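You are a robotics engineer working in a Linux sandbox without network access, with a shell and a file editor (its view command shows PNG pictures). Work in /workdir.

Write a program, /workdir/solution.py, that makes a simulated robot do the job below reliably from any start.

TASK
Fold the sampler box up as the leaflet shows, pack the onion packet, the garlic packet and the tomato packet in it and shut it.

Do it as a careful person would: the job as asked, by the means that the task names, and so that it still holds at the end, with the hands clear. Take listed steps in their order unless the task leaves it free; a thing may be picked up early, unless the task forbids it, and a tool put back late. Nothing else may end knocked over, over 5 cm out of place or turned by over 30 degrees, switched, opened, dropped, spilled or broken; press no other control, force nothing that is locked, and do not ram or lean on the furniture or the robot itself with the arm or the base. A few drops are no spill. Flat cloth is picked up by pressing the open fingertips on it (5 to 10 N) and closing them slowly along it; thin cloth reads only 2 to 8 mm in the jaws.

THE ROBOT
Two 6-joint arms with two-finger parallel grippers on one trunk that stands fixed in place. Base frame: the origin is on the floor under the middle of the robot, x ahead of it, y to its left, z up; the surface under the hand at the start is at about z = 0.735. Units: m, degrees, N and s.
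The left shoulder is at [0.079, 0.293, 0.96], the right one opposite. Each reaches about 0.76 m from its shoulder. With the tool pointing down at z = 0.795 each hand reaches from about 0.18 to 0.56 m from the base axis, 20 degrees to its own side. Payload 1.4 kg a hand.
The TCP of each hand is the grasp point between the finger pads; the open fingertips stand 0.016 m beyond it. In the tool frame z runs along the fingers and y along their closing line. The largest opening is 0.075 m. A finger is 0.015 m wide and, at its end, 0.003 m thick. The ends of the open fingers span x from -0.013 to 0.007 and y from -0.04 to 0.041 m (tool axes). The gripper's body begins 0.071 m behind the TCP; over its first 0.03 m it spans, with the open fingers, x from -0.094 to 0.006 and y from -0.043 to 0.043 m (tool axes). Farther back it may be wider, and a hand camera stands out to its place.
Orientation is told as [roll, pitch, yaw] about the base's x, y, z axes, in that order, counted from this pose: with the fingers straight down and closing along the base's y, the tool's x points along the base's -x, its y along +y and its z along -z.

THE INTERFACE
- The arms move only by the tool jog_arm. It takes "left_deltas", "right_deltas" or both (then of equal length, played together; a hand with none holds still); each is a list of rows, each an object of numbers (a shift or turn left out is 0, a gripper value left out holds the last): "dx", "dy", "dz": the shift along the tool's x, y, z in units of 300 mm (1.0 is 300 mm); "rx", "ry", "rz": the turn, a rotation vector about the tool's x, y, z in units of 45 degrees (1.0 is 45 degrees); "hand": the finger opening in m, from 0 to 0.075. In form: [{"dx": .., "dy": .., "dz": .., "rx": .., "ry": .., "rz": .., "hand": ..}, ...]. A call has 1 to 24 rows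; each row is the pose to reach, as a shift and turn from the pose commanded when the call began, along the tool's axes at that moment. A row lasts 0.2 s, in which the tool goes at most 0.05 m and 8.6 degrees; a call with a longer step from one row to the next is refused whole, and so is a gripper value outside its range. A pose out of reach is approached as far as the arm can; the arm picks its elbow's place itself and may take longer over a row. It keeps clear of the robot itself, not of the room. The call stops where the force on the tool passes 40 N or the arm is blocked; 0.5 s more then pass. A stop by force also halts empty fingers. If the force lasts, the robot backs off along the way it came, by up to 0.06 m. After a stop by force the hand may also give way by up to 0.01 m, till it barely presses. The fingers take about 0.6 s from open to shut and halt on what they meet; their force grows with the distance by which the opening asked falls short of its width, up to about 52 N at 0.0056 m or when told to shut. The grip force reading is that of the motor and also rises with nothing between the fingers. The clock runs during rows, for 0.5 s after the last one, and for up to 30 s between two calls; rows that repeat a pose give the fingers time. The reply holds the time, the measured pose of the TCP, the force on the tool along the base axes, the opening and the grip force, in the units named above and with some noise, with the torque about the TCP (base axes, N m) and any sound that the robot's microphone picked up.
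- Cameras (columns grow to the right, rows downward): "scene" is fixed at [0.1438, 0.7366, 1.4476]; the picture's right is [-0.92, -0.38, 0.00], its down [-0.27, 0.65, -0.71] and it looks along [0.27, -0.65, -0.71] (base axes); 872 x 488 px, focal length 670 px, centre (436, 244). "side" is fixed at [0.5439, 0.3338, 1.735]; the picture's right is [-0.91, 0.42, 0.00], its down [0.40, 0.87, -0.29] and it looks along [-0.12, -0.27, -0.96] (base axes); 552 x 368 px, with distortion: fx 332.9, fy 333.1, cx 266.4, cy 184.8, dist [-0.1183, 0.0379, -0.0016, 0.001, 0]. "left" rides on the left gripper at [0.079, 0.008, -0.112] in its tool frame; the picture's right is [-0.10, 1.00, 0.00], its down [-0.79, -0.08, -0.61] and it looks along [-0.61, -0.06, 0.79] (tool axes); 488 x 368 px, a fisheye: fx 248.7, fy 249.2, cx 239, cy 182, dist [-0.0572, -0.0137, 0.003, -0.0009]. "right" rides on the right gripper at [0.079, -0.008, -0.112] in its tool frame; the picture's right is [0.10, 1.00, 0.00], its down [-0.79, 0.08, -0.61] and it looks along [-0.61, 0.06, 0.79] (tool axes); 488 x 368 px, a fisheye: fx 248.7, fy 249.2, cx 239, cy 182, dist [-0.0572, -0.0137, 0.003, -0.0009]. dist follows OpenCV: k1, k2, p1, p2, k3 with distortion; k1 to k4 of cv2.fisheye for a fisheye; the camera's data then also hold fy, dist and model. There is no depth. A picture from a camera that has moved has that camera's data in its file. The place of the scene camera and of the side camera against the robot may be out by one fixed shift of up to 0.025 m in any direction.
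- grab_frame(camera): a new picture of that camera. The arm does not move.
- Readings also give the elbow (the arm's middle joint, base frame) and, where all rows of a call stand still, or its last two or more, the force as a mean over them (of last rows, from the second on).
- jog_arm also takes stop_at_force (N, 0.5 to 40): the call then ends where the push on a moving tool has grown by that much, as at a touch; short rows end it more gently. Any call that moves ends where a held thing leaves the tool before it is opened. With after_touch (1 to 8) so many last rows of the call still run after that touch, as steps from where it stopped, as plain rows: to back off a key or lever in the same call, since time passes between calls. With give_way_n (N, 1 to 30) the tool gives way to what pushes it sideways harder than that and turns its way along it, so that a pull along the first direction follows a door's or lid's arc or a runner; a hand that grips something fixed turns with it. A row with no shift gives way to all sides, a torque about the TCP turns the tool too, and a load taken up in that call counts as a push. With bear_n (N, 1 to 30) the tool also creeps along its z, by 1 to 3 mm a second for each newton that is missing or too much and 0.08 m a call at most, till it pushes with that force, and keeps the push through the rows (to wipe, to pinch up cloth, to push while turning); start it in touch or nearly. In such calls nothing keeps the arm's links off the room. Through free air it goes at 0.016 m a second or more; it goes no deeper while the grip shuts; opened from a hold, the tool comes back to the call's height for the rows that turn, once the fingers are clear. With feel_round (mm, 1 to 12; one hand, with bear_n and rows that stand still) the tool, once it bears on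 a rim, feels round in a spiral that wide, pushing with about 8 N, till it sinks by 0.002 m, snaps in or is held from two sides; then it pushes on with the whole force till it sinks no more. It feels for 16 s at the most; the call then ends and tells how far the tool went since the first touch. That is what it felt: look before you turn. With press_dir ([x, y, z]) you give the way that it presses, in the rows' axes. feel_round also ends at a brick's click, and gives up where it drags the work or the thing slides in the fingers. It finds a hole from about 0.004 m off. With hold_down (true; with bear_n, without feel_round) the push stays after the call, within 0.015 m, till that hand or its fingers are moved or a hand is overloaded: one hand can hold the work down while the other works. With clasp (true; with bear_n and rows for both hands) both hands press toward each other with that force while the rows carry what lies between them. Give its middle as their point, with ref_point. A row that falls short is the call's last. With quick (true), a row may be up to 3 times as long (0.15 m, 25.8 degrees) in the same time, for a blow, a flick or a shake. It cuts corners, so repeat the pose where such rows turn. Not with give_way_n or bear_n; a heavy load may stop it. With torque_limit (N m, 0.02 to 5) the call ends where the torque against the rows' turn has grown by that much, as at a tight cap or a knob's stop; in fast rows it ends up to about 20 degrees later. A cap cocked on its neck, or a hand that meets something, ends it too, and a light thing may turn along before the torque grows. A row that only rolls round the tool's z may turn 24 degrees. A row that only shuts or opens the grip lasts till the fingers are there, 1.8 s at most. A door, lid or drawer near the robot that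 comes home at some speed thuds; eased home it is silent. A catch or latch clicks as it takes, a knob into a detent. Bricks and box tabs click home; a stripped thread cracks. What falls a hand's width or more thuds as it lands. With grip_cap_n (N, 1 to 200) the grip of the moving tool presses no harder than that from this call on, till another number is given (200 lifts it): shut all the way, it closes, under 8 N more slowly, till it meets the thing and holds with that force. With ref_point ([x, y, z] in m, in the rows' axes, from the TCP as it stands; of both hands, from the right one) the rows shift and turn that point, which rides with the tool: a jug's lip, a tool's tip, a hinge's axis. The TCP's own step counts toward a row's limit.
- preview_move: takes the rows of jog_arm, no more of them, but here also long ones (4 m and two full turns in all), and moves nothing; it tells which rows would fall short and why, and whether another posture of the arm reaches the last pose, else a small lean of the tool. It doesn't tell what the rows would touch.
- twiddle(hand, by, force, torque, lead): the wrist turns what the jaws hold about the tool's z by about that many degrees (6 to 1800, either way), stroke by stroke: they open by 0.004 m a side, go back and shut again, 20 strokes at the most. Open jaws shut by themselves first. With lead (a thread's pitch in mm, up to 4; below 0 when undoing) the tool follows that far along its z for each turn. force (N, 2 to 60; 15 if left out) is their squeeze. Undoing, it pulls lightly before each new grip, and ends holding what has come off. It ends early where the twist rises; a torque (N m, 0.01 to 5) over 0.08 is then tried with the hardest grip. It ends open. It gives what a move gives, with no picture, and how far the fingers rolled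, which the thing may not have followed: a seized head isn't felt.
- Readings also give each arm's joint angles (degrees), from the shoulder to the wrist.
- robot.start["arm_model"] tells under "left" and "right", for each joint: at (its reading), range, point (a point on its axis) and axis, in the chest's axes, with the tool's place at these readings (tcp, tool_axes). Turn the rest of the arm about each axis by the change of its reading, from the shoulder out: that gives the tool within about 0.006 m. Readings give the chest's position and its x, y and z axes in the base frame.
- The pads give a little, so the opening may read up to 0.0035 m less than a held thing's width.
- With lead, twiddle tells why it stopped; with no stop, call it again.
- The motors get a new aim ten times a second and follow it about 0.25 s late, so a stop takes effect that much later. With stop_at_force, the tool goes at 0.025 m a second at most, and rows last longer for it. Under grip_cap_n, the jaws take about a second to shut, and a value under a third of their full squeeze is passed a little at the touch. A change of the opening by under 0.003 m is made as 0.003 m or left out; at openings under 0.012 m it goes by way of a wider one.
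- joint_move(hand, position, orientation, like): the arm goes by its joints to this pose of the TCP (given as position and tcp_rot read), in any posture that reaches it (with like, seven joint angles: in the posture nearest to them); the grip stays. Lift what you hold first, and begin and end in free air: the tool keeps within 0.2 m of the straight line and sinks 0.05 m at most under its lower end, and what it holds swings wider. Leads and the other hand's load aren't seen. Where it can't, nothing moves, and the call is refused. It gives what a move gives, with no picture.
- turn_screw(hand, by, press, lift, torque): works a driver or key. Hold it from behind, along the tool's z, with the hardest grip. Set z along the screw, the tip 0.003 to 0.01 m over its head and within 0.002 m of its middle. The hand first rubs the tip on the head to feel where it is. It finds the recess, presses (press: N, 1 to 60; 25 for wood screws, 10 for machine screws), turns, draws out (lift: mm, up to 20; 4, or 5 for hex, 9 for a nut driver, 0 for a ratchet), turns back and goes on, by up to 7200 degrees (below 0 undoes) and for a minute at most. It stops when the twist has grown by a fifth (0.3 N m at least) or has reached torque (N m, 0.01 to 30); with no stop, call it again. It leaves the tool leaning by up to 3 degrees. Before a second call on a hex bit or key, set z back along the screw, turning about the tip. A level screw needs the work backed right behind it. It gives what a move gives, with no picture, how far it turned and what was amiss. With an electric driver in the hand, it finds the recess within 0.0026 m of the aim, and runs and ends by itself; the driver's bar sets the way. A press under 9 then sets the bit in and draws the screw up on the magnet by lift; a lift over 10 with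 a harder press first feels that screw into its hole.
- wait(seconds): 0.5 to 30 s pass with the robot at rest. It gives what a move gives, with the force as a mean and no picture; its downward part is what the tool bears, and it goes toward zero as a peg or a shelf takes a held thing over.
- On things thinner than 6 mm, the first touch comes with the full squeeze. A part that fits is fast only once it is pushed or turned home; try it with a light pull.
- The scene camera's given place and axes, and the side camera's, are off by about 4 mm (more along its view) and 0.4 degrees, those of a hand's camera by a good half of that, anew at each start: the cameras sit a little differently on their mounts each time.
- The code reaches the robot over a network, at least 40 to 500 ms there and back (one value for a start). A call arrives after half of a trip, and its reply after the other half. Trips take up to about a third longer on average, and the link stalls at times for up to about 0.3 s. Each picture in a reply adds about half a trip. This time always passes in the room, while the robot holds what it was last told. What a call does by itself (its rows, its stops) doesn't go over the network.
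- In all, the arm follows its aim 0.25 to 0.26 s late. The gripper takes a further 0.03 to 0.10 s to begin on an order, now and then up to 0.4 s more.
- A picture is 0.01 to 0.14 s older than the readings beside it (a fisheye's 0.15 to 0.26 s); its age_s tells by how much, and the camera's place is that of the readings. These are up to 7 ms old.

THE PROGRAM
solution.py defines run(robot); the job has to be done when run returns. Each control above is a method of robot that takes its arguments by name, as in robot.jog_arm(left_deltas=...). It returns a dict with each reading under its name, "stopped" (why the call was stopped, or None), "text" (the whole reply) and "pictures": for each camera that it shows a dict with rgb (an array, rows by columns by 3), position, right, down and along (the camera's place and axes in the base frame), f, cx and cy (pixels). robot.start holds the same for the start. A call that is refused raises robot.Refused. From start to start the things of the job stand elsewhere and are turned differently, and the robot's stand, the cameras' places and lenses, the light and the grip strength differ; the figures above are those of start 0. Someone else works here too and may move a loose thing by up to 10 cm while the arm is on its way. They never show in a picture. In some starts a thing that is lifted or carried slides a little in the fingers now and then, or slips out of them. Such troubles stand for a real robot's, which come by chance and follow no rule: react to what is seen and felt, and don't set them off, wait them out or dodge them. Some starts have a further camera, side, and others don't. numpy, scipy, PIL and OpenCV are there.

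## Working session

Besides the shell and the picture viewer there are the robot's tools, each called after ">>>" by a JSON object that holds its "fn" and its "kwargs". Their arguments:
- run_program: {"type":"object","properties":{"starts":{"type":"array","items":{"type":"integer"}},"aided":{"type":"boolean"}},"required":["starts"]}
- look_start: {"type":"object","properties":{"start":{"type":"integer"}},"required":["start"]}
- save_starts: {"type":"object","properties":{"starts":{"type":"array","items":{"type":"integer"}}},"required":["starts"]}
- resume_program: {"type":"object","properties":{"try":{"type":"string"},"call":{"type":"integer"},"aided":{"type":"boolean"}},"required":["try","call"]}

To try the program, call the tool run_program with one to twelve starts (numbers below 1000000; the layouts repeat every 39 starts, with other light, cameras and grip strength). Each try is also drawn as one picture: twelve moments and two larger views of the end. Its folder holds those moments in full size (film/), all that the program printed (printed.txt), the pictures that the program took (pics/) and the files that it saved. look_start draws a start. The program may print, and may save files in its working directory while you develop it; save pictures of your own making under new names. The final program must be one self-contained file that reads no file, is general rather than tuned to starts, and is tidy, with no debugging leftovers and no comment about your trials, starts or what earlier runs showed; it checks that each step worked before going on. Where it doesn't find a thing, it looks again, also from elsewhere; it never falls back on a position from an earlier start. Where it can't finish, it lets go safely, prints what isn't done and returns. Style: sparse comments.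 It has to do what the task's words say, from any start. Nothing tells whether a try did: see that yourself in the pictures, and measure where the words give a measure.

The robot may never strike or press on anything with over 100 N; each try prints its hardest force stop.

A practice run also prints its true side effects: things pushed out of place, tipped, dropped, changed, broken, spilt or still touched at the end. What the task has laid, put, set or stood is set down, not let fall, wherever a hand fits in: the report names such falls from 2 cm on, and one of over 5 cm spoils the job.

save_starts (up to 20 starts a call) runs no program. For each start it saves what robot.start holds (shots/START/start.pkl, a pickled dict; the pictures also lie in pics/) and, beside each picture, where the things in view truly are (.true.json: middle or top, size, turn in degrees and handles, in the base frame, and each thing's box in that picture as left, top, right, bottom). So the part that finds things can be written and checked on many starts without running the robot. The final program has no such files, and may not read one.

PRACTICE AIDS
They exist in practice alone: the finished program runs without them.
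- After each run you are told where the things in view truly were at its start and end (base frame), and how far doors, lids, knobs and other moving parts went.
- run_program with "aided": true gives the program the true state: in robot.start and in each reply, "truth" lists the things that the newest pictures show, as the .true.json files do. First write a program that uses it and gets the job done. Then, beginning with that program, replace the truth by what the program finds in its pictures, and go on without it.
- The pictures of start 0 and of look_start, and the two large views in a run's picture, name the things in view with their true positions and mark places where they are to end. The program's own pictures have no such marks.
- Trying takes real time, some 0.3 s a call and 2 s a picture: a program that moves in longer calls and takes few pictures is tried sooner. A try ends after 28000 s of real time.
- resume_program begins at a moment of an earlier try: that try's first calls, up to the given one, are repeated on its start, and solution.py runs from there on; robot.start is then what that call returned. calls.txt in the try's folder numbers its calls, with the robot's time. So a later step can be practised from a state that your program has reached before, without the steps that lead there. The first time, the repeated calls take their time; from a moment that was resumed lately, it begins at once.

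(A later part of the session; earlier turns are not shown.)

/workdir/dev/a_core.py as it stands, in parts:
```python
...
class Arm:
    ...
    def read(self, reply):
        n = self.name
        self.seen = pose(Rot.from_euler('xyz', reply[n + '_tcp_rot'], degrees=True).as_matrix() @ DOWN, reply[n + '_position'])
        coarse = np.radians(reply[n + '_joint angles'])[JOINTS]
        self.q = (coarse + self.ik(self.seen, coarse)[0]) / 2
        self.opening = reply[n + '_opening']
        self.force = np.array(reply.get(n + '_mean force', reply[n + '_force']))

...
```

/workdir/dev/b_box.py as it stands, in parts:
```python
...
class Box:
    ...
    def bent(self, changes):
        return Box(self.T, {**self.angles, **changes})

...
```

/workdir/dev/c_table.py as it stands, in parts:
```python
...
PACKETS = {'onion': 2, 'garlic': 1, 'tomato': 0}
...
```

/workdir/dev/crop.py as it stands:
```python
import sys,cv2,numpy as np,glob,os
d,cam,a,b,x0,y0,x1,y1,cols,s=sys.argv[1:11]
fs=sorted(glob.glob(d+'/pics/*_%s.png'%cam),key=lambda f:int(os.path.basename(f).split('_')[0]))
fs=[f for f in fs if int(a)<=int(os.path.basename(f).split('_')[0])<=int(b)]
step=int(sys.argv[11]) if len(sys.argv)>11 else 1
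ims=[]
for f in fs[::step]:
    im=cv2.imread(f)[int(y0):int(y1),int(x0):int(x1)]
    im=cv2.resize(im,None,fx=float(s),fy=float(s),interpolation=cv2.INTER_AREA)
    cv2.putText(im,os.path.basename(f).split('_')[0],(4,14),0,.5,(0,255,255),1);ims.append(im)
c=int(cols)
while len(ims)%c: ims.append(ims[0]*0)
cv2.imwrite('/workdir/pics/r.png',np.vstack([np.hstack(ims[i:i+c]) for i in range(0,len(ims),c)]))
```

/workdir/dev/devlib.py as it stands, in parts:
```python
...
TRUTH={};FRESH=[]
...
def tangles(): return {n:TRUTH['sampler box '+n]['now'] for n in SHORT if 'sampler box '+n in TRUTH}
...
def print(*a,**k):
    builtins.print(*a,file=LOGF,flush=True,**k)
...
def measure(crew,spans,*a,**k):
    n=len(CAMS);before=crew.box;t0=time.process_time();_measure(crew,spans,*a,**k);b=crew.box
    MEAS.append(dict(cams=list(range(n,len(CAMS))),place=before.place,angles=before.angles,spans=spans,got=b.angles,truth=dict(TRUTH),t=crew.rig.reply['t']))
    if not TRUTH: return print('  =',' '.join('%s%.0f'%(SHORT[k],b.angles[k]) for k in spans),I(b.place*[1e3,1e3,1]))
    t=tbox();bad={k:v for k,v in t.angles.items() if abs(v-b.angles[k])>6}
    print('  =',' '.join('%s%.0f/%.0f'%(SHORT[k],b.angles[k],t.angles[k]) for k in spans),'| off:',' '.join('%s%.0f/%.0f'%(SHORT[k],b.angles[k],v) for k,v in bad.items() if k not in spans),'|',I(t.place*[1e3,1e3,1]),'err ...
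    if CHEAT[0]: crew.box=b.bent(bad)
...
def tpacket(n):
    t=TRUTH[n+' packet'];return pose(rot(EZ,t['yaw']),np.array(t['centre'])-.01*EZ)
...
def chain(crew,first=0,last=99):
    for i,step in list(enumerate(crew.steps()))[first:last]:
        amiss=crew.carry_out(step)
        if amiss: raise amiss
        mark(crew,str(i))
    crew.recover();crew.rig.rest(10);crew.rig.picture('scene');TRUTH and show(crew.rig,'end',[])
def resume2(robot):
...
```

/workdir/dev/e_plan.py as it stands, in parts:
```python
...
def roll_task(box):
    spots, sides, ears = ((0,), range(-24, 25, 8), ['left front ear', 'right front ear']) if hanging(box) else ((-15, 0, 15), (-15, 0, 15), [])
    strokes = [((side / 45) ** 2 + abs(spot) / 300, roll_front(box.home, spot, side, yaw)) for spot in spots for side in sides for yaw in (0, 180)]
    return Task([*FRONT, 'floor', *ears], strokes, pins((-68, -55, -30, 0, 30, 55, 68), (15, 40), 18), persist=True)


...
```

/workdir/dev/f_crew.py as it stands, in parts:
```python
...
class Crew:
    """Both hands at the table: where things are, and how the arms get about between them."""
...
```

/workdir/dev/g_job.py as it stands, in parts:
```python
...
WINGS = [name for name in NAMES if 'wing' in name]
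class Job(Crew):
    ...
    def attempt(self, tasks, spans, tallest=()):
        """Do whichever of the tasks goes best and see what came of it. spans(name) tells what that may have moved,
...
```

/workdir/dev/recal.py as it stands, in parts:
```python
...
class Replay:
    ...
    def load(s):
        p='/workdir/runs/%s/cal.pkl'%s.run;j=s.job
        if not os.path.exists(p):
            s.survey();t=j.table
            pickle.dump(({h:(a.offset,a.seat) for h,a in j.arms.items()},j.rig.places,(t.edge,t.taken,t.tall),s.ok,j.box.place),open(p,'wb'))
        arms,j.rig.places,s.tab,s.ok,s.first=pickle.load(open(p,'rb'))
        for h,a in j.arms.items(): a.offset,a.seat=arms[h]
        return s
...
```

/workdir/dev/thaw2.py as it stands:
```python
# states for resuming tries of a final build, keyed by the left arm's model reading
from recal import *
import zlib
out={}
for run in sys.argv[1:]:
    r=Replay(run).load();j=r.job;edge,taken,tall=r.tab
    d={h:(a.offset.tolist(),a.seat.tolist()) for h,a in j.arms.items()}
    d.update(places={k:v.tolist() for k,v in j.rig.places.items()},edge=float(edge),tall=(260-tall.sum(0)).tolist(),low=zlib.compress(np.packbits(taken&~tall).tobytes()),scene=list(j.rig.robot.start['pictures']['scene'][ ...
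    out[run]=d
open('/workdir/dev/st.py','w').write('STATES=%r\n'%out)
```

```bash
cd /workdir/dev && cat > tray.py <<'E'
import sys,glob,os,json,cv2,numpy as np
B={};exec(''.join(open(f).read() for f in sorted(glob.glob('/workdir/dev/[a-g]_*.py'))),B)
d=glob.glob('/workdir/runs/'+sys.argv[1])[0]
at=np.array([float(sys.argv[2]),float(sys.argv[3]),0])
for f in sorted(glob.glob(d+'/pics/*_scene.png'),key=lambda f:int(os.path.basename(f).split('_')[0])):
    j=json.load(open(f[:-3]+'json'));j['rgb']=cv2.imread(f)[...,::-1].copy()
    c=B['Camera'](j)
    T,s=B['find_packet']([c],sys.argv[4] if len(sys.argv)>4 else 'onion',at,0.12,0.003)
    if s>0.3: print(os.path.basename(f).split('_')[0],(T[:2,3]*1000).round().astype(int),round(s,1),end=' | ')
E
python3 tray.py 111_start400031 0.31 -0.11; echo; echo;  python3 tray.py 111_start400034 0.398 -0.147 tomato
```

```text
000 [328 -95] 0.6 | 007 [328 -95] 0.6 | 025 [328 -95] 0.6 | 043 [328 -95] 0.6 | 059 [328 -95] 0.6 | 082 [328 -95] 0.6 | 103 [328 -95] 0.4 | 144 [ 319 -185] 0.4 | 153 [328 -95] 0.6 | 169 [328 -95] 0.6 | 174 [328 -95] 0.6 | 189 [328 -95] 0.6 | 194 [328 -95] 0.6 | 209 [328 -98] 0.6 | 214 [328 -95] 0.6 | 229 [328 -98] 0.6 | 234 [328 -95] 0.6 | 248 [328 -95] 0.6 | 253 [328 -95] 0.6 | 267 [328 -95] 0.6 | 272 [328 -95] 0.6 | 288 [328 -98] 0.6 | 293 [325 -98] 0.4 | 309 [328 -95] 0.6 | 334 [328 -98] 0.6 | 342 [328 -95] 0.6 | 359 [328 -95] 0.6 | 436 [328 -98] 0.5 | 456 [328 -89] 0.4 | 461 [328 -95] 0.6 | 475 [328 -98] 0.5 | 480 [328 -95] 0.6 | 494 [328 -95] 0.6 | 499 [328 -95] 0.6 | 513 [328 -98] 0.6 | 518 [328 -98] 0.6 | 523 [328 -98] 0.6 | 545 [328 -95] 0.5 | 550 [ 325 -104] 0.6 | 563 [ 328 -101] 0.6 | 568 [ 325 -104] 0.6 | 581 [ 325 -104] 0.5 | 586 [ 322 -110] 0.6 | 599 [ 325 -110] 0.4 | 604 [ 322 -110] 0.6 | 622 [ 322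 -119] 0.6 | 635 [ 325 -113] 0.4 | 640 [ 322 -122] 0.6 | 653 [ 325 -122] 0.3 | 658 [ 322 -131] 0.6 | 671 [ 325 -125] 0.4 | 676 [ 322 -131] 0.6 | 689 [ 325 -131] 0.3 | 694 [ 322 -140] 0.6 | 707 [ 325 -140] 0.3 | 712 [ 322 -146] 0.6 | 727 [ 325 -155] 0.3 | 732 [ 322 -164] 0.6 | 755 [ 325 -161] 0.6 | 778 [ 322 -164] 0.6 | 783 [ 322 -158] 0.5 | 817 [ 322 -164] 0.6 | 822 [ 322 -164] 0.6 | 836 [ 322 -164] 0.6 | 841 [ 322 -164] 0.6 | 855 [ 322 -164] 0.6 | 863 [ 322 -164] 0.6 | 890 [ 322 -164] 0.6 | 906 [ 322 -164] 0.6 | 945 [ 322 -164] 0.6 | 986 [ 322 -164] 0.6 | 991 [ 322 -164] 0.6 | 1026 [ 322 -164] 0.6 | 1043 [ 322 -164] 0.6 | 1064 [ 322 -167] 0.6 | 1078 [ 322 -164] 0.6 | 1083 [ 322 -167] 0.5 | 1098 [ 322 -164] 0.6 | 1103 [ 322 -164] 0.6 | 1117 [ 322 -164] 0.6 | 1122 [ 322 -164] 0.6 | 1147 [ 322 -164] 0.6 | 1155 [ 322 -164] 0.6 | 1175 [ 322 -164] 0.6 | 1190 [ 322 -164] 0.6 | 1195 [ 322 -164] 0.6 | 1210 [ 322 -164] 0.6 | 1218 [ 322 -164] 0.6 | 1233 [ 322 -164] 0.4 | 1239 [ 322 -167] 0.4 | 1258 [ 322 -164] 0.6 | 1266 [ 322 -164] 0.6 | 1282 [ 322 -164] 0.6 | 1287 [ 322 -164] 0.6 | 1303 [ 322 -164] 0.6 | 1322 [ 322 -164] 0.6 | 1338 [ 322 -164] 0.6 | 

000 [ 377 -147] 0.4 | 008 [ 377 -150] 0.4 | 026 [ 371 -144] 0.4 | 044 [ 377 -141] 0.7 | 061 [ 374 -147] 0.4 | 078 [ 377 -141] 0.7 | 084 [ 374 -147] 0.5 | 099 [ 377 -141] 0.7 | 105 [ 374 -147] 0.4 | 123 [ 377 -141] 0.7 | 128 [ 374 -147] 0.4 | 145 [ 377 -141] 0.7 | 154 [ 374 -147] 0.5 | 170 [ 377 -141] 0.7 | 175 [ 374 -147] 0.5 | 190 [ 377 -141] 0.7 | 195 [ 374 -147] 0.5 | 209 [ 377 -141] 0.7 | 214 [ 374 -147] 0.5 | 241 [ 377 -141] 0.7 | 246 [ 374 -147] 0.5 | 262 [ 377 -141] 0.7 | 267 [ 377 -141] 0.7 | 287 [ 377 -141] 0.7 | 292 [ 377 -141] 0.7 | 312 [ 377 -141] 0.7 | 320 [ 374 -147] 0.5 | 335 [ 377 -141] 0.7 | 340 [ 377 -141] 0.7 | 360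 [ 377 -141] 0.7 | 365 [ 377 -141] 0.7 | 384 [ 377 -141] 0.7 | 389 [ 377 -141] 0.7 | 404 [ 377 -141] 0.7 | 409 [ 374 -147] 0.4 | 423 [ 377 -141] 0.7 | 428 [ 374 -147] 0.4 | 442 [ 377 -141] 0.7 | 450 [ 374 -147] 0.4 | 465 [ 377 -141] 0.7 | 470 [ 374 -147] 0.5 | 484 [ 377 -141] 0.7 | 489 [ 374 -147] 0.5 | 503 [ 377 -141] 0.7 | 508 [ 374 -147] 0.4 | 530 [ 377 -141] 0.7 | 535 [ 374 -147] 0.4 | 548 [ 377 -141] 0.7 | 553 [ 374 -147] 0.4 | 568 [ 377 -141] 0.7 | 573 [ 374 -147] 0.4 | 588 [ 377 -141] 0.7 | 596 [ 374 -147] 0.4 | 611 [ 377 -141] 0.7 | 616 [ 377 -141] 0.7 | 634 [ 377 -141] 0.7 | 639 [ 377 -141] 0.7 | 666 [ 377 -141] 0.7 | 671 [ 374 -147] 0.5 | 685 [ 377 -141] 0.7 | 690 [ 374 -147] 0.5 | 704 [ 377 -141] 0.7 | 712 [ 377 -141] 0.7 | 718 [ 377 -141] 0.7 | 734 [ 377 -141] 0.7 | 742 [ 374 -147] 0.4 | 757 [ 377 -141] 0.7 | 762 [ 377 -141] 0.7 | 777 [ 377 -141] 0.7 | 782 [ 374 -147] 0.4 | 796 [ 377 -141] 0.7 | 801 [ 374 -147] 0.5 | 816 [ 377 -141] 0.7 | 821 [ 374 -147] 0.5 | 836 [ 377 -141] 0.7 | 841 [ 374 -147] 0.5 | 855 [ 377 -141] 0.7 | 860 [ 374 -147] 0.5 | 875 [ 377 -141] 0.7 | 884 [ 374 -147] 0.5 | 899 [ 377 -141] 0.7 | 904 [ 374 -147] 0.5 | 918 [ 377 -141] 0.7 | 923 [ 374 -147] 0.5 | 945 [ 377 -141] 0.7 | 950 [ 374 -147] 0.5 | 965 [ 377 -141] 0.7 | 970 [ 377 -141] 0.7 | 988 [ 377 -141] 0.7 | 993 [ 377 -141] 0.7 | 1019 [ 383 -162] 0.6 | 1025 [ 383 -162] 0.6 | 1039 [ 383 -165] 0.5 | 1043 [ 386 -165] 0.5 | 1060 [ 383 -162] 0.7 | 1065 [ 383 -165] 0.5 | 1080 [ 383 -162] 0.7 | 1086 [ 383 -162] 0.7 | 1105 [ 383 -162] 0.7 | 1113 [ 383 -165] 0.5 | 1129 [ 383 -162] 0.7 | 1134 [ 383 -162] 0.7 | 1150 [ 383 -162] 0.7 | 1170 [ 383 -162] 0.7 | 1183 [ 383 -162] 0.7 | 1209 [ 383 -162] 0.7 | 1222 [ 383 -162] 0.7 | 
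```

```bash
cd /workdir/dev && cat recal.py | head -80; cat lg.sh; sed -n 1,200p devlib.py
```

```text
# offline replay of a final build's survey from its saved pictures
import glob,json,os,pickle,sys,time
exec(''.join(open(f).read() for f in sorted(glob.glob('/workdir/dev/[a-g]_*.py'))))
class Fake:
    def __init__(s,n): s.start=pickle.load(open('/workdir/shots/%s/start.pkl'%n,'rb'))
def files(run):
    fs=sorted(glob.glob('/workdir/runs/%s/pics/*.png'%run),key=lambda f:int(os.path.basename(f).split('_')[0]))
    return [(os.path.basename(f)[:-4].split('_')[1],f) for f in fs if '/000_' not in f]
def shot(f):
    s=json.load(open(f[:-3]+'json'));s['rgb']=cv2.imread(f)[...,::-1].copy();return s
def camT(s): return pose(Rot.from_matrix(np.column_stack([s['right'],s['down'],s['along']])).as_matrix(),s['position'])
class Replay:
    def __init__(s,run):
        s.run=run;s.job=Job(Fake(run.split('start')[1]));s.fs=files(run);st=s.job.rig.robot.start
        s.mount={h:inv(a.seen)@camT(st['pictures'][h]) for h,a in s.job.arms.items()}
    def put(s,h,T):
        a=s.job.arms[h];a.seen=T;a.q=a.ik(T,posture(a,T)[0])[0]
    def at(s,i):
        h,f=s.fs[i]
        if h in HANDS: s.put(h,camT(json.load(open(f[:-3]+'json')))@inv(s.mount[h]))
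    def cam(s,i,alone=False):
        h,f=s.fs[i];s.at(i);j=s.job
        if alone: s.put(other(h),j.parks[other(h)])
        cam=Camera(shot(f),j.arms.get(h));cam.T=j.rig.places.get(h,cam.T)
        cam.links=np.vstack([limb(a,a.tool,0)[1][:7] for a in j.arms.values() if a is not cam.arm]);return cam
    def group(s,i):
        s.at(i);s.at(i+1);return [s.cam(i+k) for k in range(2+len(s.job.rig.cameras))]
    def groups(s):
        names=[h for h,_ in s.fs];want=['left','right']+s.job.rig.cameras
        return [i for i in range(len(names)) if names[i:i+len(want)]==want]
    def survey(s):
        j=s.job;rig=j.rig;s.at(1);near=[s.cam(0),s.cam(1)];nf=len(rig.cameras);i=2
        for h in HANDS: s.put(h,j.parks[h])
        fixed=[[s.cam(i+k)] for k in range(nf)];i+=nf;cams=[]
        j.box=locate(near+[x[0] for x in fixed],Box.lying(.4,.1,0),range(-180,180,6),.6)
        for h in HANDS:
            cams+=[s.cam(i+k,True) for k in range(4)];i+=4
            for k in range(nf): fixed[k].append(s.cam(i+k))
            i+=nf
        cams=[max(x,key=lambda cam:support([cam],j.box)[1]*(1.3 if cam is x[0] else 1)) for x in fixed]+cams
        j.box=fit(cams,j.box,(),reaches=(24,16,10,6,4,3,2,2),sway=(.0015,.005),arms=list(j.arms.values()))
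        s.ok=min(agreement(cams[-4:],j.box),agreement(cams[-8:-4],j.box))
        rig.places={c:cam.T for c,cam in zip(rig.cameras,cams)}
        j.packets={n:find_packet(cams,n,(.48,-.15),.36,.004)[0] for n in PACKETS}
        j.table=map_table(cams,j.box,j.packets.values())
    def load(s):
        p='/workdir/runs/%s/cal.pkl'%s.run;j=s.job
        if not os.path.exists(p):
            s.survey();t=j.table
            pickle.dump(({h:(a.offset,a.seat) for h,a in j.arms.items()},j.rig.places,(t.edge,t.taken,t.tall),s.ok,j.box.place),open(p,'wb'))
        arms,j.rig.places,s.tab,s.ok,s.first=pickle.load(open(p,'rb'))
        for h,a in j.arms.items(): a.offset,a.seat=arms[h]
        return s
if __name__=='__main__':
    for run in sys.argv[1:]:
        r=Replay(run).load();print(run,round(r.ok,2),np.round(r.first,3),*[np.round(np.degrees(a.offset),1) for a in r.job.arms.values()],flush=True)
#!/bin/bash
# lg.sh RUN from-mark n
awk "/^mark $2 /{f=1} f" /workdir/runs/$1/log.txt | grep -v "^  share 0.[67]" | head -${3:-30} | sed 's/ tilt 0 cpu.*//; s/ cpu.*//; s/| off:  |/|/; s/(the readings are.*stop)//' | cut -c1-170


import pickle,builtins,time,zlib
SHORT={'left side':'LS','right side':'RS','left back ear':'LB','right back ear':'RB','left front ear':'LF','right front ear':'RF','front wall':'F','wall top':'T','inner wall':'I','back wall':'B','lid':'L','left lid wing':'LW','right lid wing':'RW','lid flap':'P'}
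TRUTH={};FRESH=[]
I=lambda v:','.join(str(int(round(x))) for x in v)
def tangles(): return {n:TRUTH['sampler box '+n]['now'] for n in SHORT if 'sampler box '+n in TRUTH}
def tbox():
    t=TRUTH['sampler box'];return Box.lying(*t['centre'][:2],t['yaw'],{**dict.fromkeys(SHORT,0.),**tangles()})
def astr(a): return ' '.join(f'{SHORT[k]}{round(v)}'+'?'*('sampler box '+k not in FRESH) for k,v in a.items() if abs(v)>=1)
def show(rig,tag,hands=HANDS):
    b=TRUTH.get('sampler box')
    print(tag,astr(tangles()),'|',b and I(list(np.array(b['centre'])*1000)+[b['yaw'],b['tilt']]),*['%s e%s'%(h[0].upper(),I((rig.arms[h].tool-rig.arms[h].goal)[:3,3]*1000)) for h in hands])
LOG=[];CAMS=[];CREW=[]
_init=Crew.__init__
def init(self,robot):
    _init(self,robot);CREW[:]=[self]
Crew.__init__=init
_take=Rig.take
def take(self,reply):
    r=_take(self,reply)
    TRUTH.update({t['name']:t for t in reply.get('truth',[])});FRESH[:]=[t['name'] for t in reply.get('truth',[])]
    LOG.append(dict(r={k:v for k,v in reply.items() if k not in('pictures',)},arms={h:dict(q=a.q,qc=a.q_cmd,qg=a.q_goal,way=a.way,w=a.wrench,tool=a.tool,goal=a.goal,jaw=a.jaw) for h,a in self.arms.items()},box=CREW and CREW[0].box and (CREW[0].box.place.tolist(),{k:float(v) for k,v in CREW[0].box.angles.items()})))
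    return r
Rig.take=take
_picture=Rig.picture
def picture(self,camera):
    c=_picture(self,camera)
    CAMS.append(dict(name=camera,T=c.T.copy(),links=c.links,mount=getattr(c,'mount',None),truth=dict(TRUTH),t=self.reply['t']))
    return c
Rig.picture=picture
LOGF=open('log.txt','w')
def print(*a,**k):
    builtins.print(*a,file=LOGF,flush=True,**k)
def run(robot):
    import traceback
    np.set_printoptions(precision=1,suppress=True,linewidth=200)
    TRUTH.update({t['name']:t for t in robot.start.get('truth',[])})
    try: main(robot)
    except Exception: print(traceback.format_exc()[-900:])
    finally: pickle.dump((dict(robot.start,pictures=None),LOG,CAMS,MEAS),open('log.pkl','wb'))
def resume(robot,live=False):
    crew=Job(robot);d=STATES[min(STATES,key=lambda t:abs(t-robot.start['t']))]
    if TRUTH: TRUTH.update({**d['truth'],**TRUTH})
    crew.rig.reply=robot.start;crew.before=tangles()
    for h,arm in crew.arms.items(): arm.offset,arm.seat=np.array(d[h][0]),np.array(d[h][1])
    crew.rig.places={k:np.array(v) for k,v in d['places'].items()};crew.box=Box.lying(*d['place'],d['angles']);crew.packets={k:np.array(v) for k,v in d['packets'].items()};crew.rig.clicks=d['clicks'];crew.packed=d.get('packed',{})
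    tall=np.arange(260)[:,None]>=np.array(d['tall'])[None];crew.table=Table(d['edge'],np.unpackbits(np.frombuffer(zlib.decompress(d['low']),np.uint8)).reshape(260,400)>0,tall)
    for h,arm in crew.arms.items():
        a=d['arms'][h];arm.q_cmd,arm.q_goal,arm.way,arm.wrench=(np.array(a[k]) for k in ('qc','qg','way','w'));arm.cmd=arm.fk(arm.q_cmd);arm.synced=True;arm.jaw=a['jaw'] or (arm.opening>.02)*arm.opening
    mark(crew,'r')
    return crew
def mark(crew,tag):
    d={h:(a.offset.tolist(),a.seat.tolist()) for h,a in crew.arms.items()};d.update(places={k:v.tolist() for k,v in crew.rig.places.items()},place=crew.box.place.tolist(),angles={k:float(v) for k,v in crew.box.angles.items()})
    t=crew.table;d.update(packets={k:v.tolist() for k,v in crew.packets.items()},clicks=crew.rig.clicks,packed={k:float(v) for k,v in crew.packed.items()},edge=float(t.edge),tall=(260-t.tall.sum(0)).tolist(),low=zlib.compress(np.packbits(t.taken&~t.tall).tobytes()))
    open('state_%s.py'%tag,'w').write('STATE=%r\n'%d);print('mark',tag,'t',crew.rig.reply['t'])
_approach=Crew.approach
def approach(crew,task):
    t0=time.process_time();hand,legs,paths=r=_approach(crew,task);Rb=crew.box.T[:3,:3];T=paths[1][hand][0].T;hold=paths[0].get(other(hand),[None])[0];crew.before=tangles()
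    print('>',task.name,hand,'z',I(T[:3,2]@Rb*100),'x',I(T[:3,0]@Rb*100),'hold',hold and I(carry(inv(crew.box.T)@hold.T,TIP)*1000),'err',I(shift_to(tbox().place,crew.box.place)*[1e3,1e3,1]) if TRUTH else '','t',crew.rig.reply['t'],'cpu %.1f'%(time.process_time()-t0))
    return r
Crew.approach=approach
_run=Crew.run;VERBOSE=[0]
def run_leg(crew,hand,leg,path,persist):
    n=len(LOG)
    try: _run(crew,hand,leg,path,persist)
    finally:
        if VERBOSE[0]>1: [crew.rig.picture(c) for c in (other(hand),'scene')]
        arm,w,Rb=crew.arms[hand],path[hand][-1],crew.box.T[:3,:3];now=tangles()
        snd=[l for e in LOG[n:] for l in e['r']['text'].splitlines() if 'heard' in l]
        snd+=['LEFT' for e in LOG[n:] if persist and 'left the tool' in str(e['r']['stopped'])]
        if VERBOSE[0] or snd: print('   jaw %.1f/%.1f g%.0f'%(arm.opening*1e3,w.jaw*1e3,crew.rig.reply[hand+'_grip_force']),'e',I((carry(arm.tool,w.at)-carry(w.T,w.at))@Rb*1e3),'F',I(arm.force@Rb),'x',I(crew.extra.values()),'lag',round(gap(arm.seen,arm.cmd)[0]*1e3),astr({k:v for k,v in now.items() if abs(v-crew.before.get(k,0))>2}),*snd,*(['aid e',I((carry(crew.arms[other(hand)].tool,TIP)-carry(path[other(hand)][-1].T,TIP))@Rb*1e3),'box',I((tbox().T[:3,3]-crew.box.T[:3,3])@Rb*1e3),TRUTH['sampler box']['tilt']] if leg[-1].aid else []))
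Crew.run=run_leg
_slide=Crew.slide
def slide_(crew,target):
    v=VERBOSE[0];VERBOSE[0]=0;r=_slide(crew,target);VERBOSE[0]=v
    if r: print('  slid',r,I(target[-1]*[1e3,1e3,1]),'->',I(crew.box.place*[1e3,1e3,1]))
    return r
Crew.slide=slide_

CHEAT=[0];MEAS=[]
_measure=Job.measure
def measure(crew,spans,*a,**k):
    n=len(CAMS);before=crew.box;t0=time.process_time();_measure(crew,spans,*a,**k);b=crew.box
    MEAS.append(dict(cams=list(range(n,len(CAMS))),place=before.place,angles=before.angles,spans=spans,got=b.angles,truth=dict(TRUTH),t=crew.rig.reply['t']))
    if not TRUTH: return print('  =',' '.join('%s%.0f'%(SHORT[k],b.angles[k]) for k in spans),I(b.place*[1e3,1e3,1]))
    t=tbox();bad={k:v for k,v in t.angles.items() if abs(v-b.angles[k])>6}
    print('  =',' '.join('%s%.0f/%.0f'%(SHORT[k],b.angles[k],t.angles[k]) for k in spans),'| off:',' '.join('%s%.0f/%.0f'%(SHORT[k],b.angles[k],v) for k,v in bad.items() if k not in spans),'|',I(t.place*[1e3,1e3,1]),'err',I(shift_to(t.place,b.place)*[1e3,1e3,1]),'tilt',TRUTH['sampler box']['tilt'],'cpu %.1f'%(time.process_time()-t0))
    if CHEAT[0]: crew.box=b.bent(bad)
Job.measure=measure
_recover=Job.recover
def recover(crew):
    import sys,traceback;e=sys.exc_info()[1]
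    if e is not None and not isinstance(e,Trouble): print('BUG',traceback.format_exc()[-700:])
    print('!',str(e).replace('out of reach, approached as far as the arm can','').replace('; the commanded pose is now the measured one','')[:120],astr(tangles()),'t',crew.rig.reply['t']);_recover(crew)
Job.recover=recover
_read=read_box
def read_box(cams,box,spans):
    r=_read(cams,box,spans)
    if r[0]<.75: print('  share %.2f'%r[0],len(cams),I(r[1].place*[1e3,1e3,1]),TRUTH and I(tbox().place*[1e3,1e3,1]))
    return r
def tpacket(n):
    t=TRUTH[n+' packet'];return pose(rot(EZ,t['yaw']),np.array(t['centre'])-.01*EZ)
_seek=Job.seek
def seek(crew,n):
    r=_seek(crew,n)
    if TRUTH: print('  seen',n,I(carry(inv(crew.box.T),r[:3,3])*1e3),'true',I(carry(inv(tbox().T),tpacket(n)[:3,3])*1e3),round(wrap(TRUTH[n+' packet']['yaw']-tbox().place[2])),TRUTH[n+' packet']['tilt'])
    return r
Job.seek=seek
def chain(crew,first=0,last=99):
    for i,step in list(enumerate(crew.steps()))[first:last]:
        amiss=crew.carry_out(step)
        if amiss: raise amiss
        mark(crew,str(i))
    crew.recover();crew.rig.rest(10);crew.rig.picture('scene');TRUTH and show(crew.rig,'end',[])
def resume2(robot):
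    p=np.array(robot.grab_frame(camera='scene')['pictures']['scene']['position']);d=min(STATES.values(),key=lambda d:np.abs(p-d['scene']).max());print(d['run'])
    crew=Job(robot);crew.rig.reply=robot.start;crew.rig.cameras=list(d['places'])
    for h,arm in crew.arms.items(): arm.offset,arm.seat=np.array(d[h][0]),np.array(d[h][1])
    crew.rig.places={k:np.array(v) for k,v in d['places'].items()};crew.rig.clicks=1
    tall=np.arange(260)[:,None]>=np.array(d['tall'])[None];crew.table=Table(d['edge'],np.unpackbits(np.frombuffer(zlib.decompress(d['low']),np.uint8)).reshape(260,400)>0,tall)
    for h,arm in crew.arms.items(): crew.rig.jump(h,shifted(arm.tool,.01*EZ))
    for c in ('left','right',*crew.rig.cameras):
        TRUTH.update({t['name']:t for t in robot.grab_frame(camera=c).get('truth',[])})
    t=TRUTH.get('sampler box') or TRUTH['sampler box inside'];TRUTH.setdefault('sampler box',dict(t,centre=t.get('centre',t.get('top')),tilt=0))
    crew.box=Box.lying(*TRUTH['sampler box']['centre'][:2],t['yaw'],{**dict.fromkeys(SHORT,90.),**tangles()});crew.before=tangles()
    crew.measure({});return crew
```

```bash
cd /workdir/runs/111_start400004/pics && python3 /workdir/dev/crop.py /workdir/runs/111_start400004 scene 440 1300 260 160 620 420 8 0.55 1
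```

```text
(no output)
```

View /workdir/pics/r.png

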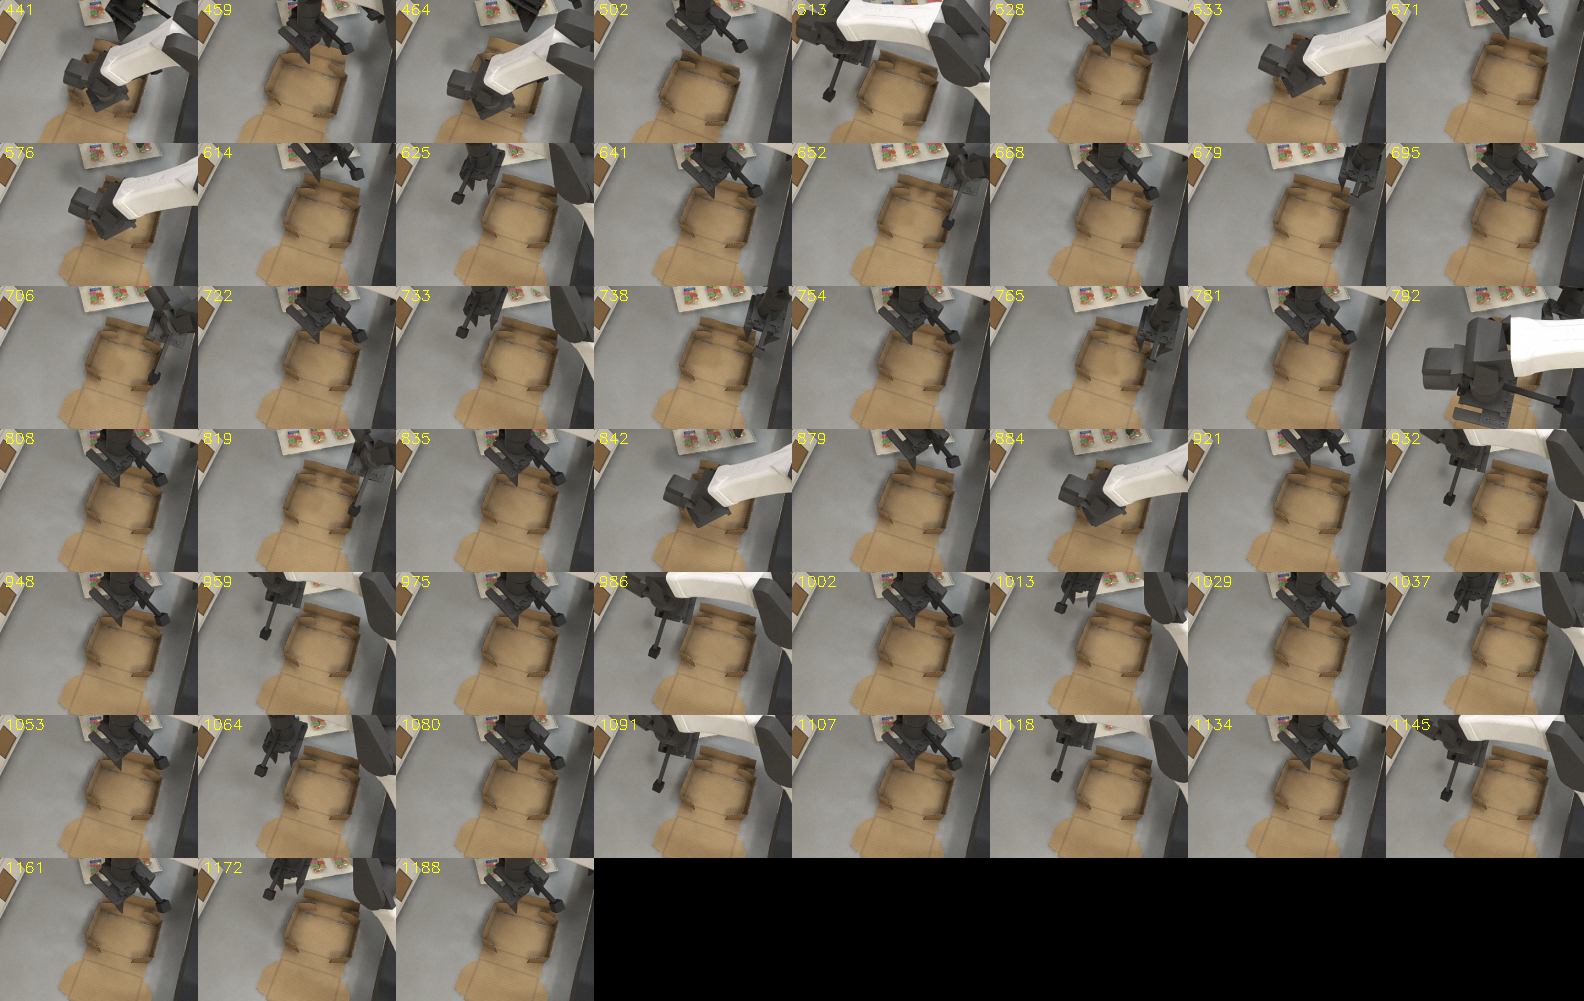

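```bash
cd /workdir/dev && cat y1.py mk.sh; sed -n 400,470p /workdir/runs/111_start400004/calls.txt | tr '\n' ';'; ls /workdir/shots | tr '\n' ' '
```

```text
def main(robot):
    crew=resume2(robot);VERBOSE[0]=1
    chain(crew,8)
#!/bin/bash
cd /workdir/dev; cat [a-g]_*.py devlib.py "$@" > ../solution.py; python3 -m py_compile ../solution.py && rm -rf ../__pycache__
400 630.6 s grab_frame;401 631.0 s grab_frame;402 631.3 s grab_frame;403 631.6 s grab_frame;404 633.9 s preview_move;405 638.0 s jog_arm;406 638.2 s grab_frame;407 638.5 s grab_frame;408 639.0 s preview_move;409 640.6 s jog_arm;410 643.3 s jog_arm;411 645.0 s jog_arm;412 648.9 s jog_arm;413 650.6 s wait;414 654.5 s jog_arm;415 656.2 s wait;416 658.1 s jog_arm;417 660.6 s jog_arm;418 662.5 s jog_arm;419 662.7 s grab_frame;420 663.1 s grab_frame;421 663.6 s preview_move;422 667.3 s jog_arm;423 667.5 s grab_frame;424 667.8 s grab_frame;425 668.1 s grab_frame;426 668.5 s grab_frame;427 675.5 s preview_move;428 679.3 s jog_arm;429 679.5 s grab_frame;430 679.8 s grab_frame;431 680.4 s preview_move;432 681.9 s jog_arm;433 684.6 s jog_arm;434 686.3 s jog_arm;435 691.2 s jog_arm;436 693.3 s jog_arm;437 694.4 s jog_arm;438 695.9 s jog_arm;439 698.1 s jog_arm;440 699.8 s wait;441 701.1 s jog_arm;442 702.3 s wait;443 704.0 s jog_arm;444 705.7 s wait;445 707.8 s jog_arm;446 708.9 s jog_arm;447 710.6 s wait;448 712.8 s jog_arm;449 713.9 s jog_arm;450 715.6 s wait;451 717.3 s jog_arm;452 719.5 s wait;453 719.7 s preview_move;454 721.9 s jog_arm;455 722.1 s preview_move;456 724.2 s jog_arm;457 724.4 s preview_move;458 727.3 s jog_arm;459 727.6 s preview_move;460 731.7 s jog_arm;461 731.9 s grab_frame;462 732.2 s grab_frame;463 732.8 s preview_move;464 736.9 s jog_arm;465 737.1 s grab_frame;466 737.4 s grab_frame;467 737.7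 s grab_frame;468 738.0 s grab_frame;469 749.2 s preview_move;470 752.1 s jog_arm;0 1 10 11 118 11978 12 120 121 123 124 125 126 127 128 129 13 13004 131 132 14 15 16 17 18 19 190 191 192 194 196 199 2 20 202 205 208 21 213 217 22 223 2242 23 24 25 26 27 28 29 3 30 30327 31 32 33 34 3457 35 351066 36 37 38 39 39523 4 5 5070 585037 6 7 780449 8 8231 9 97523 
```

>>> {"fn": "save_starts", "kwargs": {"starts": [400004,400031,400034]}}

```text
shots/400004: start.pkl, pics/000_scene.true.json, pics/000_right.true.json, pics/000_left.true.json, pics/000_side.true.json
shots/400031: start.pkl, pics/000_scene.true.json, pics/000_right.true.json, pics/000_left.true.json, pics/000_side.true.json
shots/400034: start.pkl, pics/000_scene.true.json, pics/000_right.true.json, pics/000_left.true.json, pics/000_side.true.json
```

```bash
cd /workdir/dev && python3 thaw2.py 111_start400004 111_start400031 111_start400034 && cat > y3.py <<'E'
def main(robot):
    crew=resume2(robot);VERBOSE[0]=1
    crew.rig.clicks=0
    crew.box=crew.box.bent({**dict.fromkeys(['back wall','lid','lid flap',*WINGS],0.),**tangles()})
    crew.measure({'front wall':(0,95),'wall top':(0,185)})
    crew.packets={n:tpacket(n) for n in PACKETS if n+' packet' in TRUTH}
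    chain(crew,3,4)
E
sed -i "s/{\*\*dict.fromkeys(SHORT,90.),\*\*tangles()});crew.before/{**dict.fromkeys(SHORT,DEFAULT[0]),**tangles()});crew.before/; s/^CHEAT=\[0\]/DEFAULT=[90.];CHEAT=[0]/" devlib.py && sed -i 's/    crew=resume2/    DEFAULT[0]=0.;crew=resume2/' y3.py && ./mk.sh y3.py st.py
```

```text
(no output)
```

>>> {"fn": "resume_program", "kwargs": {"try": "111_start400004", "call": 426, "aided": true}}

```text
start 400004: the program ran to its end; ended at 938 s after 188 calls; force stops 0; side effects: none; picture: runs/113_start400004/film.png
truly, at the start (base frame, m): sampler box middle [0.342, 0.111, 0.736], turned -12.0 degrees; onion packet middle [0.524, -0.096, 0.751], turned -150.0 degrees; sampler box inside top [0.342, 0.112, 0.738], turned -12.0 degrees; garlic packet middle [0.45, -0.144, 0.751], turned -147.0 degrees; tomato packet middle [0.376, -0.191, 0.751], turned -144.0 degrees; sampler box front wall middle [0.322, 0.02, 0.736], turned to -0.0 degrees (shut 90.0, open 0.0); sampler box left side middle [0.224, 0.136, 0.736], turned to 0.0 degrees (shut 90.0, open 0.0); sampler box wall top middle [0.317, -0.006, 0.736], turned to -0.0 degrees (shut 90.0, open 0.0); sampler box back wall middle [0.361, 0.201, 0.736], turned to -0.0 degrees (shut 90.0, open 0.0); packet tray middle [0.45, -0.144, 0.74], turned 123.0 degrees; sampler box left front ear middle [0.204, 0.043, 0.736], turned to -0.0 degrees (shut 90.0, open 0.0); sampler box inner wall middle [0.311, -0.032, 0.736], turned to 0.0 degrees (shut 90.0, open 0.0); sampler box right side middle [0.459, 0.085, 0.736], turned to 0.0 degrees (shut 90.0, open 0.0); sampler box left back ear middle [0.244, 0.226, 0.736], turned to 0.0 degrees (shut 90.0, open 0.0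); sampler box right front ear middle [0.439, -0.007, 0.736], turned to -0.0 degrees (shut 90.0, open 0.0); sampler box right back ear middle [0.478, 0.176, 0.736], turned to 0.0 degrees (shut 90.0, open 0.0)
truly, at the end (base frame, m): sampler box middle [0.349, 0.084, 0.737], turned 1.0 degrees; onion packet middle [0.524, -0.096, 0.751], turned -150.0 degrees; sampler box inside top [0.349, 0.085, 0.738], turned 1.0 degrees; garlic packet middle [0.45, -0.144, 0.751], turned -147.0 degrees; tomato packet middle [0.376, -0.191, 0.751], turned -144.0 degrees; sampler box lid flap middle [0.346, 0.347, 0.737], turned to 0.2 degrees (shut 90.0, open 0.0); sampler box lid middle [0.347, 0.264, 0.737], turned to -0.0 degrees (shut 90.0, open 0.0); sampler box left lid wing middle [0.237, 0.266, 0.737], turned to 0.3 degrees (shut 90.0, open 0.0); sampler box left back ear middle [0.276, 0.158, 0.76], turned to 67.8 degrees (shut 90.0, open 0.0); sampler box back wall middle [0.348, 0.176, 0.737], turned to 0.0 degrees (shut 90.0, open 0.0); sampler box right lid wing middle [0.456, 0.268, 0.737], turned to 0.1 degrees (shut 90.0, open 0.0); sampler box right back ear middle [0.42, 0.159, 0.76], turned to 69.9 degrees (shut 90.0, open 0.0); packet tray middle [0.45, -0.144, 0.74], turned 123.0 degrees; sampler box left side middle [0.252, 0.083, 0.76], turned to 89.4 degrees (shut 90.0, open 0.0); sampler box right side middle [0.445, 0.085, 0.76], turned to 89.4 degrees (shut 90.0, open 0.0); sampler box wall top middle [0.349, 0.018, 0.783], turned to 91.8 degrees (shut 90.0, open 0.0)
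truly, parts that move: sampler box front wall turns from 90 (shut) to 0 (open) degrees: -0 at the start, -4.7 to 94.5 on the way, 89.4 at the end; sampler box left side turns from 90 (shut) to 0 (open) degrees: 0 at the start, 0 to 138.3 on the way, 89.4 at the end; sampler box wall top turns from 90 (shut) to 0 (open) degrees: -0 at the start, -0.3 to 111.5 on the way, 91.8 at the end; sampler box back wall turns from 90 (shut) to 0 (open) degrees: -0 at the start, -0.5 to 1.3 on the way, 0 at the end; sampler box left front ear turns from 90 (shut) to 0 (open) degrees: -0 at the start, -6.1 to 125.3 on the way, 89.6 at the end; sampler box inner wall turns from 90 (shut) to 0 (open) degrees: 0 at the start, -7.5 to 110.9 on the way, 87.4 at the end; sampler box right side turns from 90 (shut) to 0 (open) degrees: 0 at the start, 0 to 138.5 on the way, 89.4 at the end; sampler box left back ear turns from 90 (shut) to 0 (open) degrees: 0 at the start, -6.1 to 123.1 on the way, 67.8 at the end
```

```bash
cd /workdir/runs && ls -d 11[1-3]*400004; cut -c1-170 113_start400004/log.txt | sed 's/ cpu.*//' | head -90
```

```text
111_start400004
113_start400004
111_start400004
  =  | off:  | 383,188,0 err -2,-9,0 tilt 0
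  = F42/43 T30/29 | off:  | 383,188,0 err -2,-8,0 tilt 0
> inner wall right z 26,42,-87 x -97,11,-23 hold -30,40,3 err -1,-8,0 t 692.5
   jaw 49.8/50.0 g0 e 1,1,0 F 1,1,2 x 0 lag 12 
   jaw 60.1/60.0 g0 e 1,-8,3 F -5,-11,6 x 0 lag 29 LS78 RS78 LF116 RF115 F94 T60 I5
   jaw 56.9/57.0 g0 e -1,-3,21 F -2,-2,16 x 4 lag 91 LS82 RS82 LF118 RF118 F93 T69 I8
   jaw 35.1/35.0 g1 e 1,1,22 F -5,-5,16 x 4 lag 97 LS92 RS90 LF108 RF96 F89 T90 I10
   jaw 28.1/23.3 g9 e 2,2,25 F -6,-11,9 x 0 lag 43 LS92 RS89 LF107 RF91 F88 T91 I10
   jaw 0.0/10.0 g0 e 6,1,33 F -1,-1,8 x 0 lag 26 LS89 RS89 LF90 RF90 F90 T79 I1
   jaw 0.0/10.0 g0 e 7,1,33 F -1,-1,9 x 0 lag 26 LS89 RS89 LF90 RF90 F90 T78 I1
   jaw 0.0/10.0 g0 e 7,1,35 F -8,-11,12 x 0 lag 50 LS89 RS89 LF90 RF90 F90 T86 I1
   jaw 0.0/10.0 g0 e 7,0,35 F -8,-10,13 x 0 lag 50 LS89 RS89 LF90 RF90 F90 T86 I1
   jaw 0.0/10.0 g0 e 7,1,40 F -8,-11,14 x 0 lag 54 LS89 RS89 LF90 RF90 F91 T88 I1
   jaw 0.0/10.0 g0 e 7,1,39 F -8,-10,14 x 0 lag 54 LS89 RS89 LF90 RF90 F91 T87 I1
   jaw 0.0/10.0 g0 e 6,1,42 F -5,-5,29 x 0 lag 0 LS89 RS89 LF90 RF90 F90 T85 I1
! stopped in row 5 (right hand): the arm was blocked (hand on something outside) LS89 RS89 LB68 RB70 LF90 RF90 F90 T85 I1 t 731.2
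  = LS91/79 RS78/81 F49/51 T39/45 | off: LF70/79 RF70/80 I10/1 | 380,214,-1 err -3,-7,-1 tilt 0
  seen onion 146,-314,5 true 149,-307,5 -149 0
  seen garlic 72,-365,5 true 76,-357,5 -146 0
  seen tomato 1,-413,5 true 3,-405,5 -143 0
> left side left z -6,-42,-90 x -3,91,-42 hold None err -5,-8,-1 t 781.8
  =  | off: LS91/79 LF70/78 RF70/80 I10/1 | 348,85,1 err -7,-7,-1 tilt 0
  slid True 345,80,0 -> 341,78,0
> inner wall right z 0,44,-90 x -100,0,0 hold -30,40,3 err -9,-10,-1 t 811.4
   jaw 50.8/50.0 g0 e 1,0,-2 F 1,0,3 x 0 lag 8 
   jaw 60.5/60.0 g0 e 0,-5,0 F -5,-8,4 x 0 lag 15 LS83 RS83 LF106 RF104 F92 T66 I6
   jaw 57.5/57.0 g1 e -3,-3,3 F -3,-4,9 x 1 lag 41 LS90 RS90 LF90 RF90 F91 T99 I22
   jaw 41.2/35.0 g1 e -2,-4,0 F -3,-1,6 x 1 lag 42 LS90 RS90 LF90 RF90 F90 T98 I53
   jaw 19.9/23.3 g13 e -1,-1,1 F -4,-5,2 x 0 lag 13 LS90 RS90 LF90 RF90 F90 T97 I60
   jaw 18.5/10.0 g24 e 2,5,4 F 3,5,2 x 0 lag 8 LS90 RS90 LF90 RF90 F89 T94 I66
   jaw 16.2/10.0 g51 e 2,4,4 F 3,4,1 x 0 lag 7 LS89 RS89 LF90 RF90 F90 T83 I81
   jaw 16.8/10.0 g9 e 1,3,7 F 0,1,8 x 0 lag 23 LS89 RS89 LF90 RF90 F89 T85 I79
   jaw 8.4/10.0 g48 e 2,1,7 F 1,2,8 x 0 lag 21 LS88 RS88 LF90 RF90 F90 T69 I111
   jaw 9.2/10.0 g10 e -1,-2,-12 F 0,2,21 x 0 lag 82 LS89 RS89 LF90 RF90 F90 T87 I93 heard: click, click
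   jaw 9.2/10.0 g10 e 1,-1,-7 F -2,-1,1 x 0 lag 9 LS89 RS89 LF90 RF90 F90 T87 I93
   jaw 30.2/30.0 g0 e 4,-6,-3 F 0,-1,-3 x 0 lag 16 LS89 RS89 LF90 RF90 F89 T86 I93
  = LS92/89 RS88/89 F88/89 T84/86 | off: LF70/90 RF70/90 | 349,84,1 err -7,-6,-1 tilt 0
> inner wall left z 0,0,-100 x 0,100,0 hold None err -5,-7,-1 t 871.9
   jaw 0.0/0.0 g42 e 1,1,9 F -2,1,10 x 0 lag 27 
   jaw 0.0/0.0 g41 e -3,4,4 F 0,-2,31 x 0 lag 78 T91 I88
   jaw 0.0/0.0 g42 e 0,3,-2 F 0,0,-3 x 0 lag 16 T91 I88
  =  | off:  | 349,84,1 err -5,-6,-1 tilt 0
> inner wall left z 0,0,-100 x 0,100,0 hold None err -5,-7,-1 t 894.9
   jaw 0.0/0.0 g42 e 1,0,9 F 2,-2,11 x 0 lag 27 
   jaw 0.0/0.0 g42 e -1,3,4 F -1,1,30 x 0 lag 78 
   jaw 0.0/0.0 g42 e 1,1,-3 F 0,-1,-4 x 0 lag 17 
  =  | off:  | 349,84,1 err -5,-6,-1 tilt 0
  = F88/89 T108/92 | off: I80/87 | 349,84,1 err -4,-4,-1 tilt 0
mark 3 t 916.7
! None LS89 RS89 LB68 RB70 LF90? RF90? F89 T92 I87 t 916.7
end LS89 RS89 LB68 RB70 LF90? RF90? F89? T92 I87? | 349,84,737,1,0
```

```bash
cd /workdir/dev && sed -n 574,640p /workdir/runs/111_start400004/calls.txt | awk '{printf "%s %s %s;", $1,$2,substr($4,1,4)}'; cat > y4.py <<'E'
def main(robot):
    DEFAULT[0]=0.;crew=resume2(robot);VERBOSE[0]=1
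    crew.rig.clicks=0
    crew.box=crew.box.bent({**dict.fromkeys(['back wall','lid','lid flap',*WINGS],0.),**tangles()})
    spans = {'left side': (65, 95), 'right side': (65, 95), 'front wall': (0, 95), 'wall top': (0, 185)}
    crew.measure(spans)
    crew.packets={n:tpacket(n) for n in PACKETS if n+' packet' in TRUTH}
    crew.setbacks=[crew.box.place]*3
    Crew.slide=_slide
    for _ in range(4):
        if crew.box.angles['front wall']>78: break
        crew.attempt([roll_task(crew.box)], lambda name: spans)
E
./mk.sh y4.py st.py
```

```text
574 918.5 jog_;575 918.7 grab;576 919.0 grab;577 919.3 grab;578 919.7 grab;579 931.4 prev;580 934.9 jog_;581 935.1 grab;582 935.8 prev;583 938.1 jog_;584 938.3 grab;585 939.3 prev;586 943.8 jog_;587 944.0 grab;588 944.3 grab;589 944.8 prev;590 946.3 jog_;591 948.1 jog_;592 951.4 jog_;593 953.1 wait;594 953.3 prev;595 955.6 jog_;596 955.9 prev;597 960.4 jog_;598 960.6 grab;599 960.9 grab;600 961.4 prev;601 965.7 jog_;602 965.9 grab;603 966.2 grab;604 966.5 grab;605 966.9 grab;606 970.3 prev;607 973.4 jog_;608 973.6 grab;609 974.4 prev;610 976.7 jog_;611 976.9 grab;612 977.9 prev;613 982.9 jog_;614 983.0 grab;615 983.4 grab;616 983.9 prev;617 985.4 jog_;618 987.1 jog_;619 990.2 jog_;620 991.9 wait;621 992.1 prev;622 994.3 jog_;623 994.6 prev;624 999.5 jog_;625 999.7 grab;626 1000.0 grab;627 1000.5 prev;628 1004.8 jog_;629 1005.0 grab;630 1005.3 grab;631 1005.6 grab;632 1006.0 grab;633 1009.7 prev;634 1012.8 jog_;635 1013.1 grab;636 1013.8 prev;637 1016.1 jog_;638 1016.3 grab;639 1017.3 prev;640 1021.5 jog_;
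```

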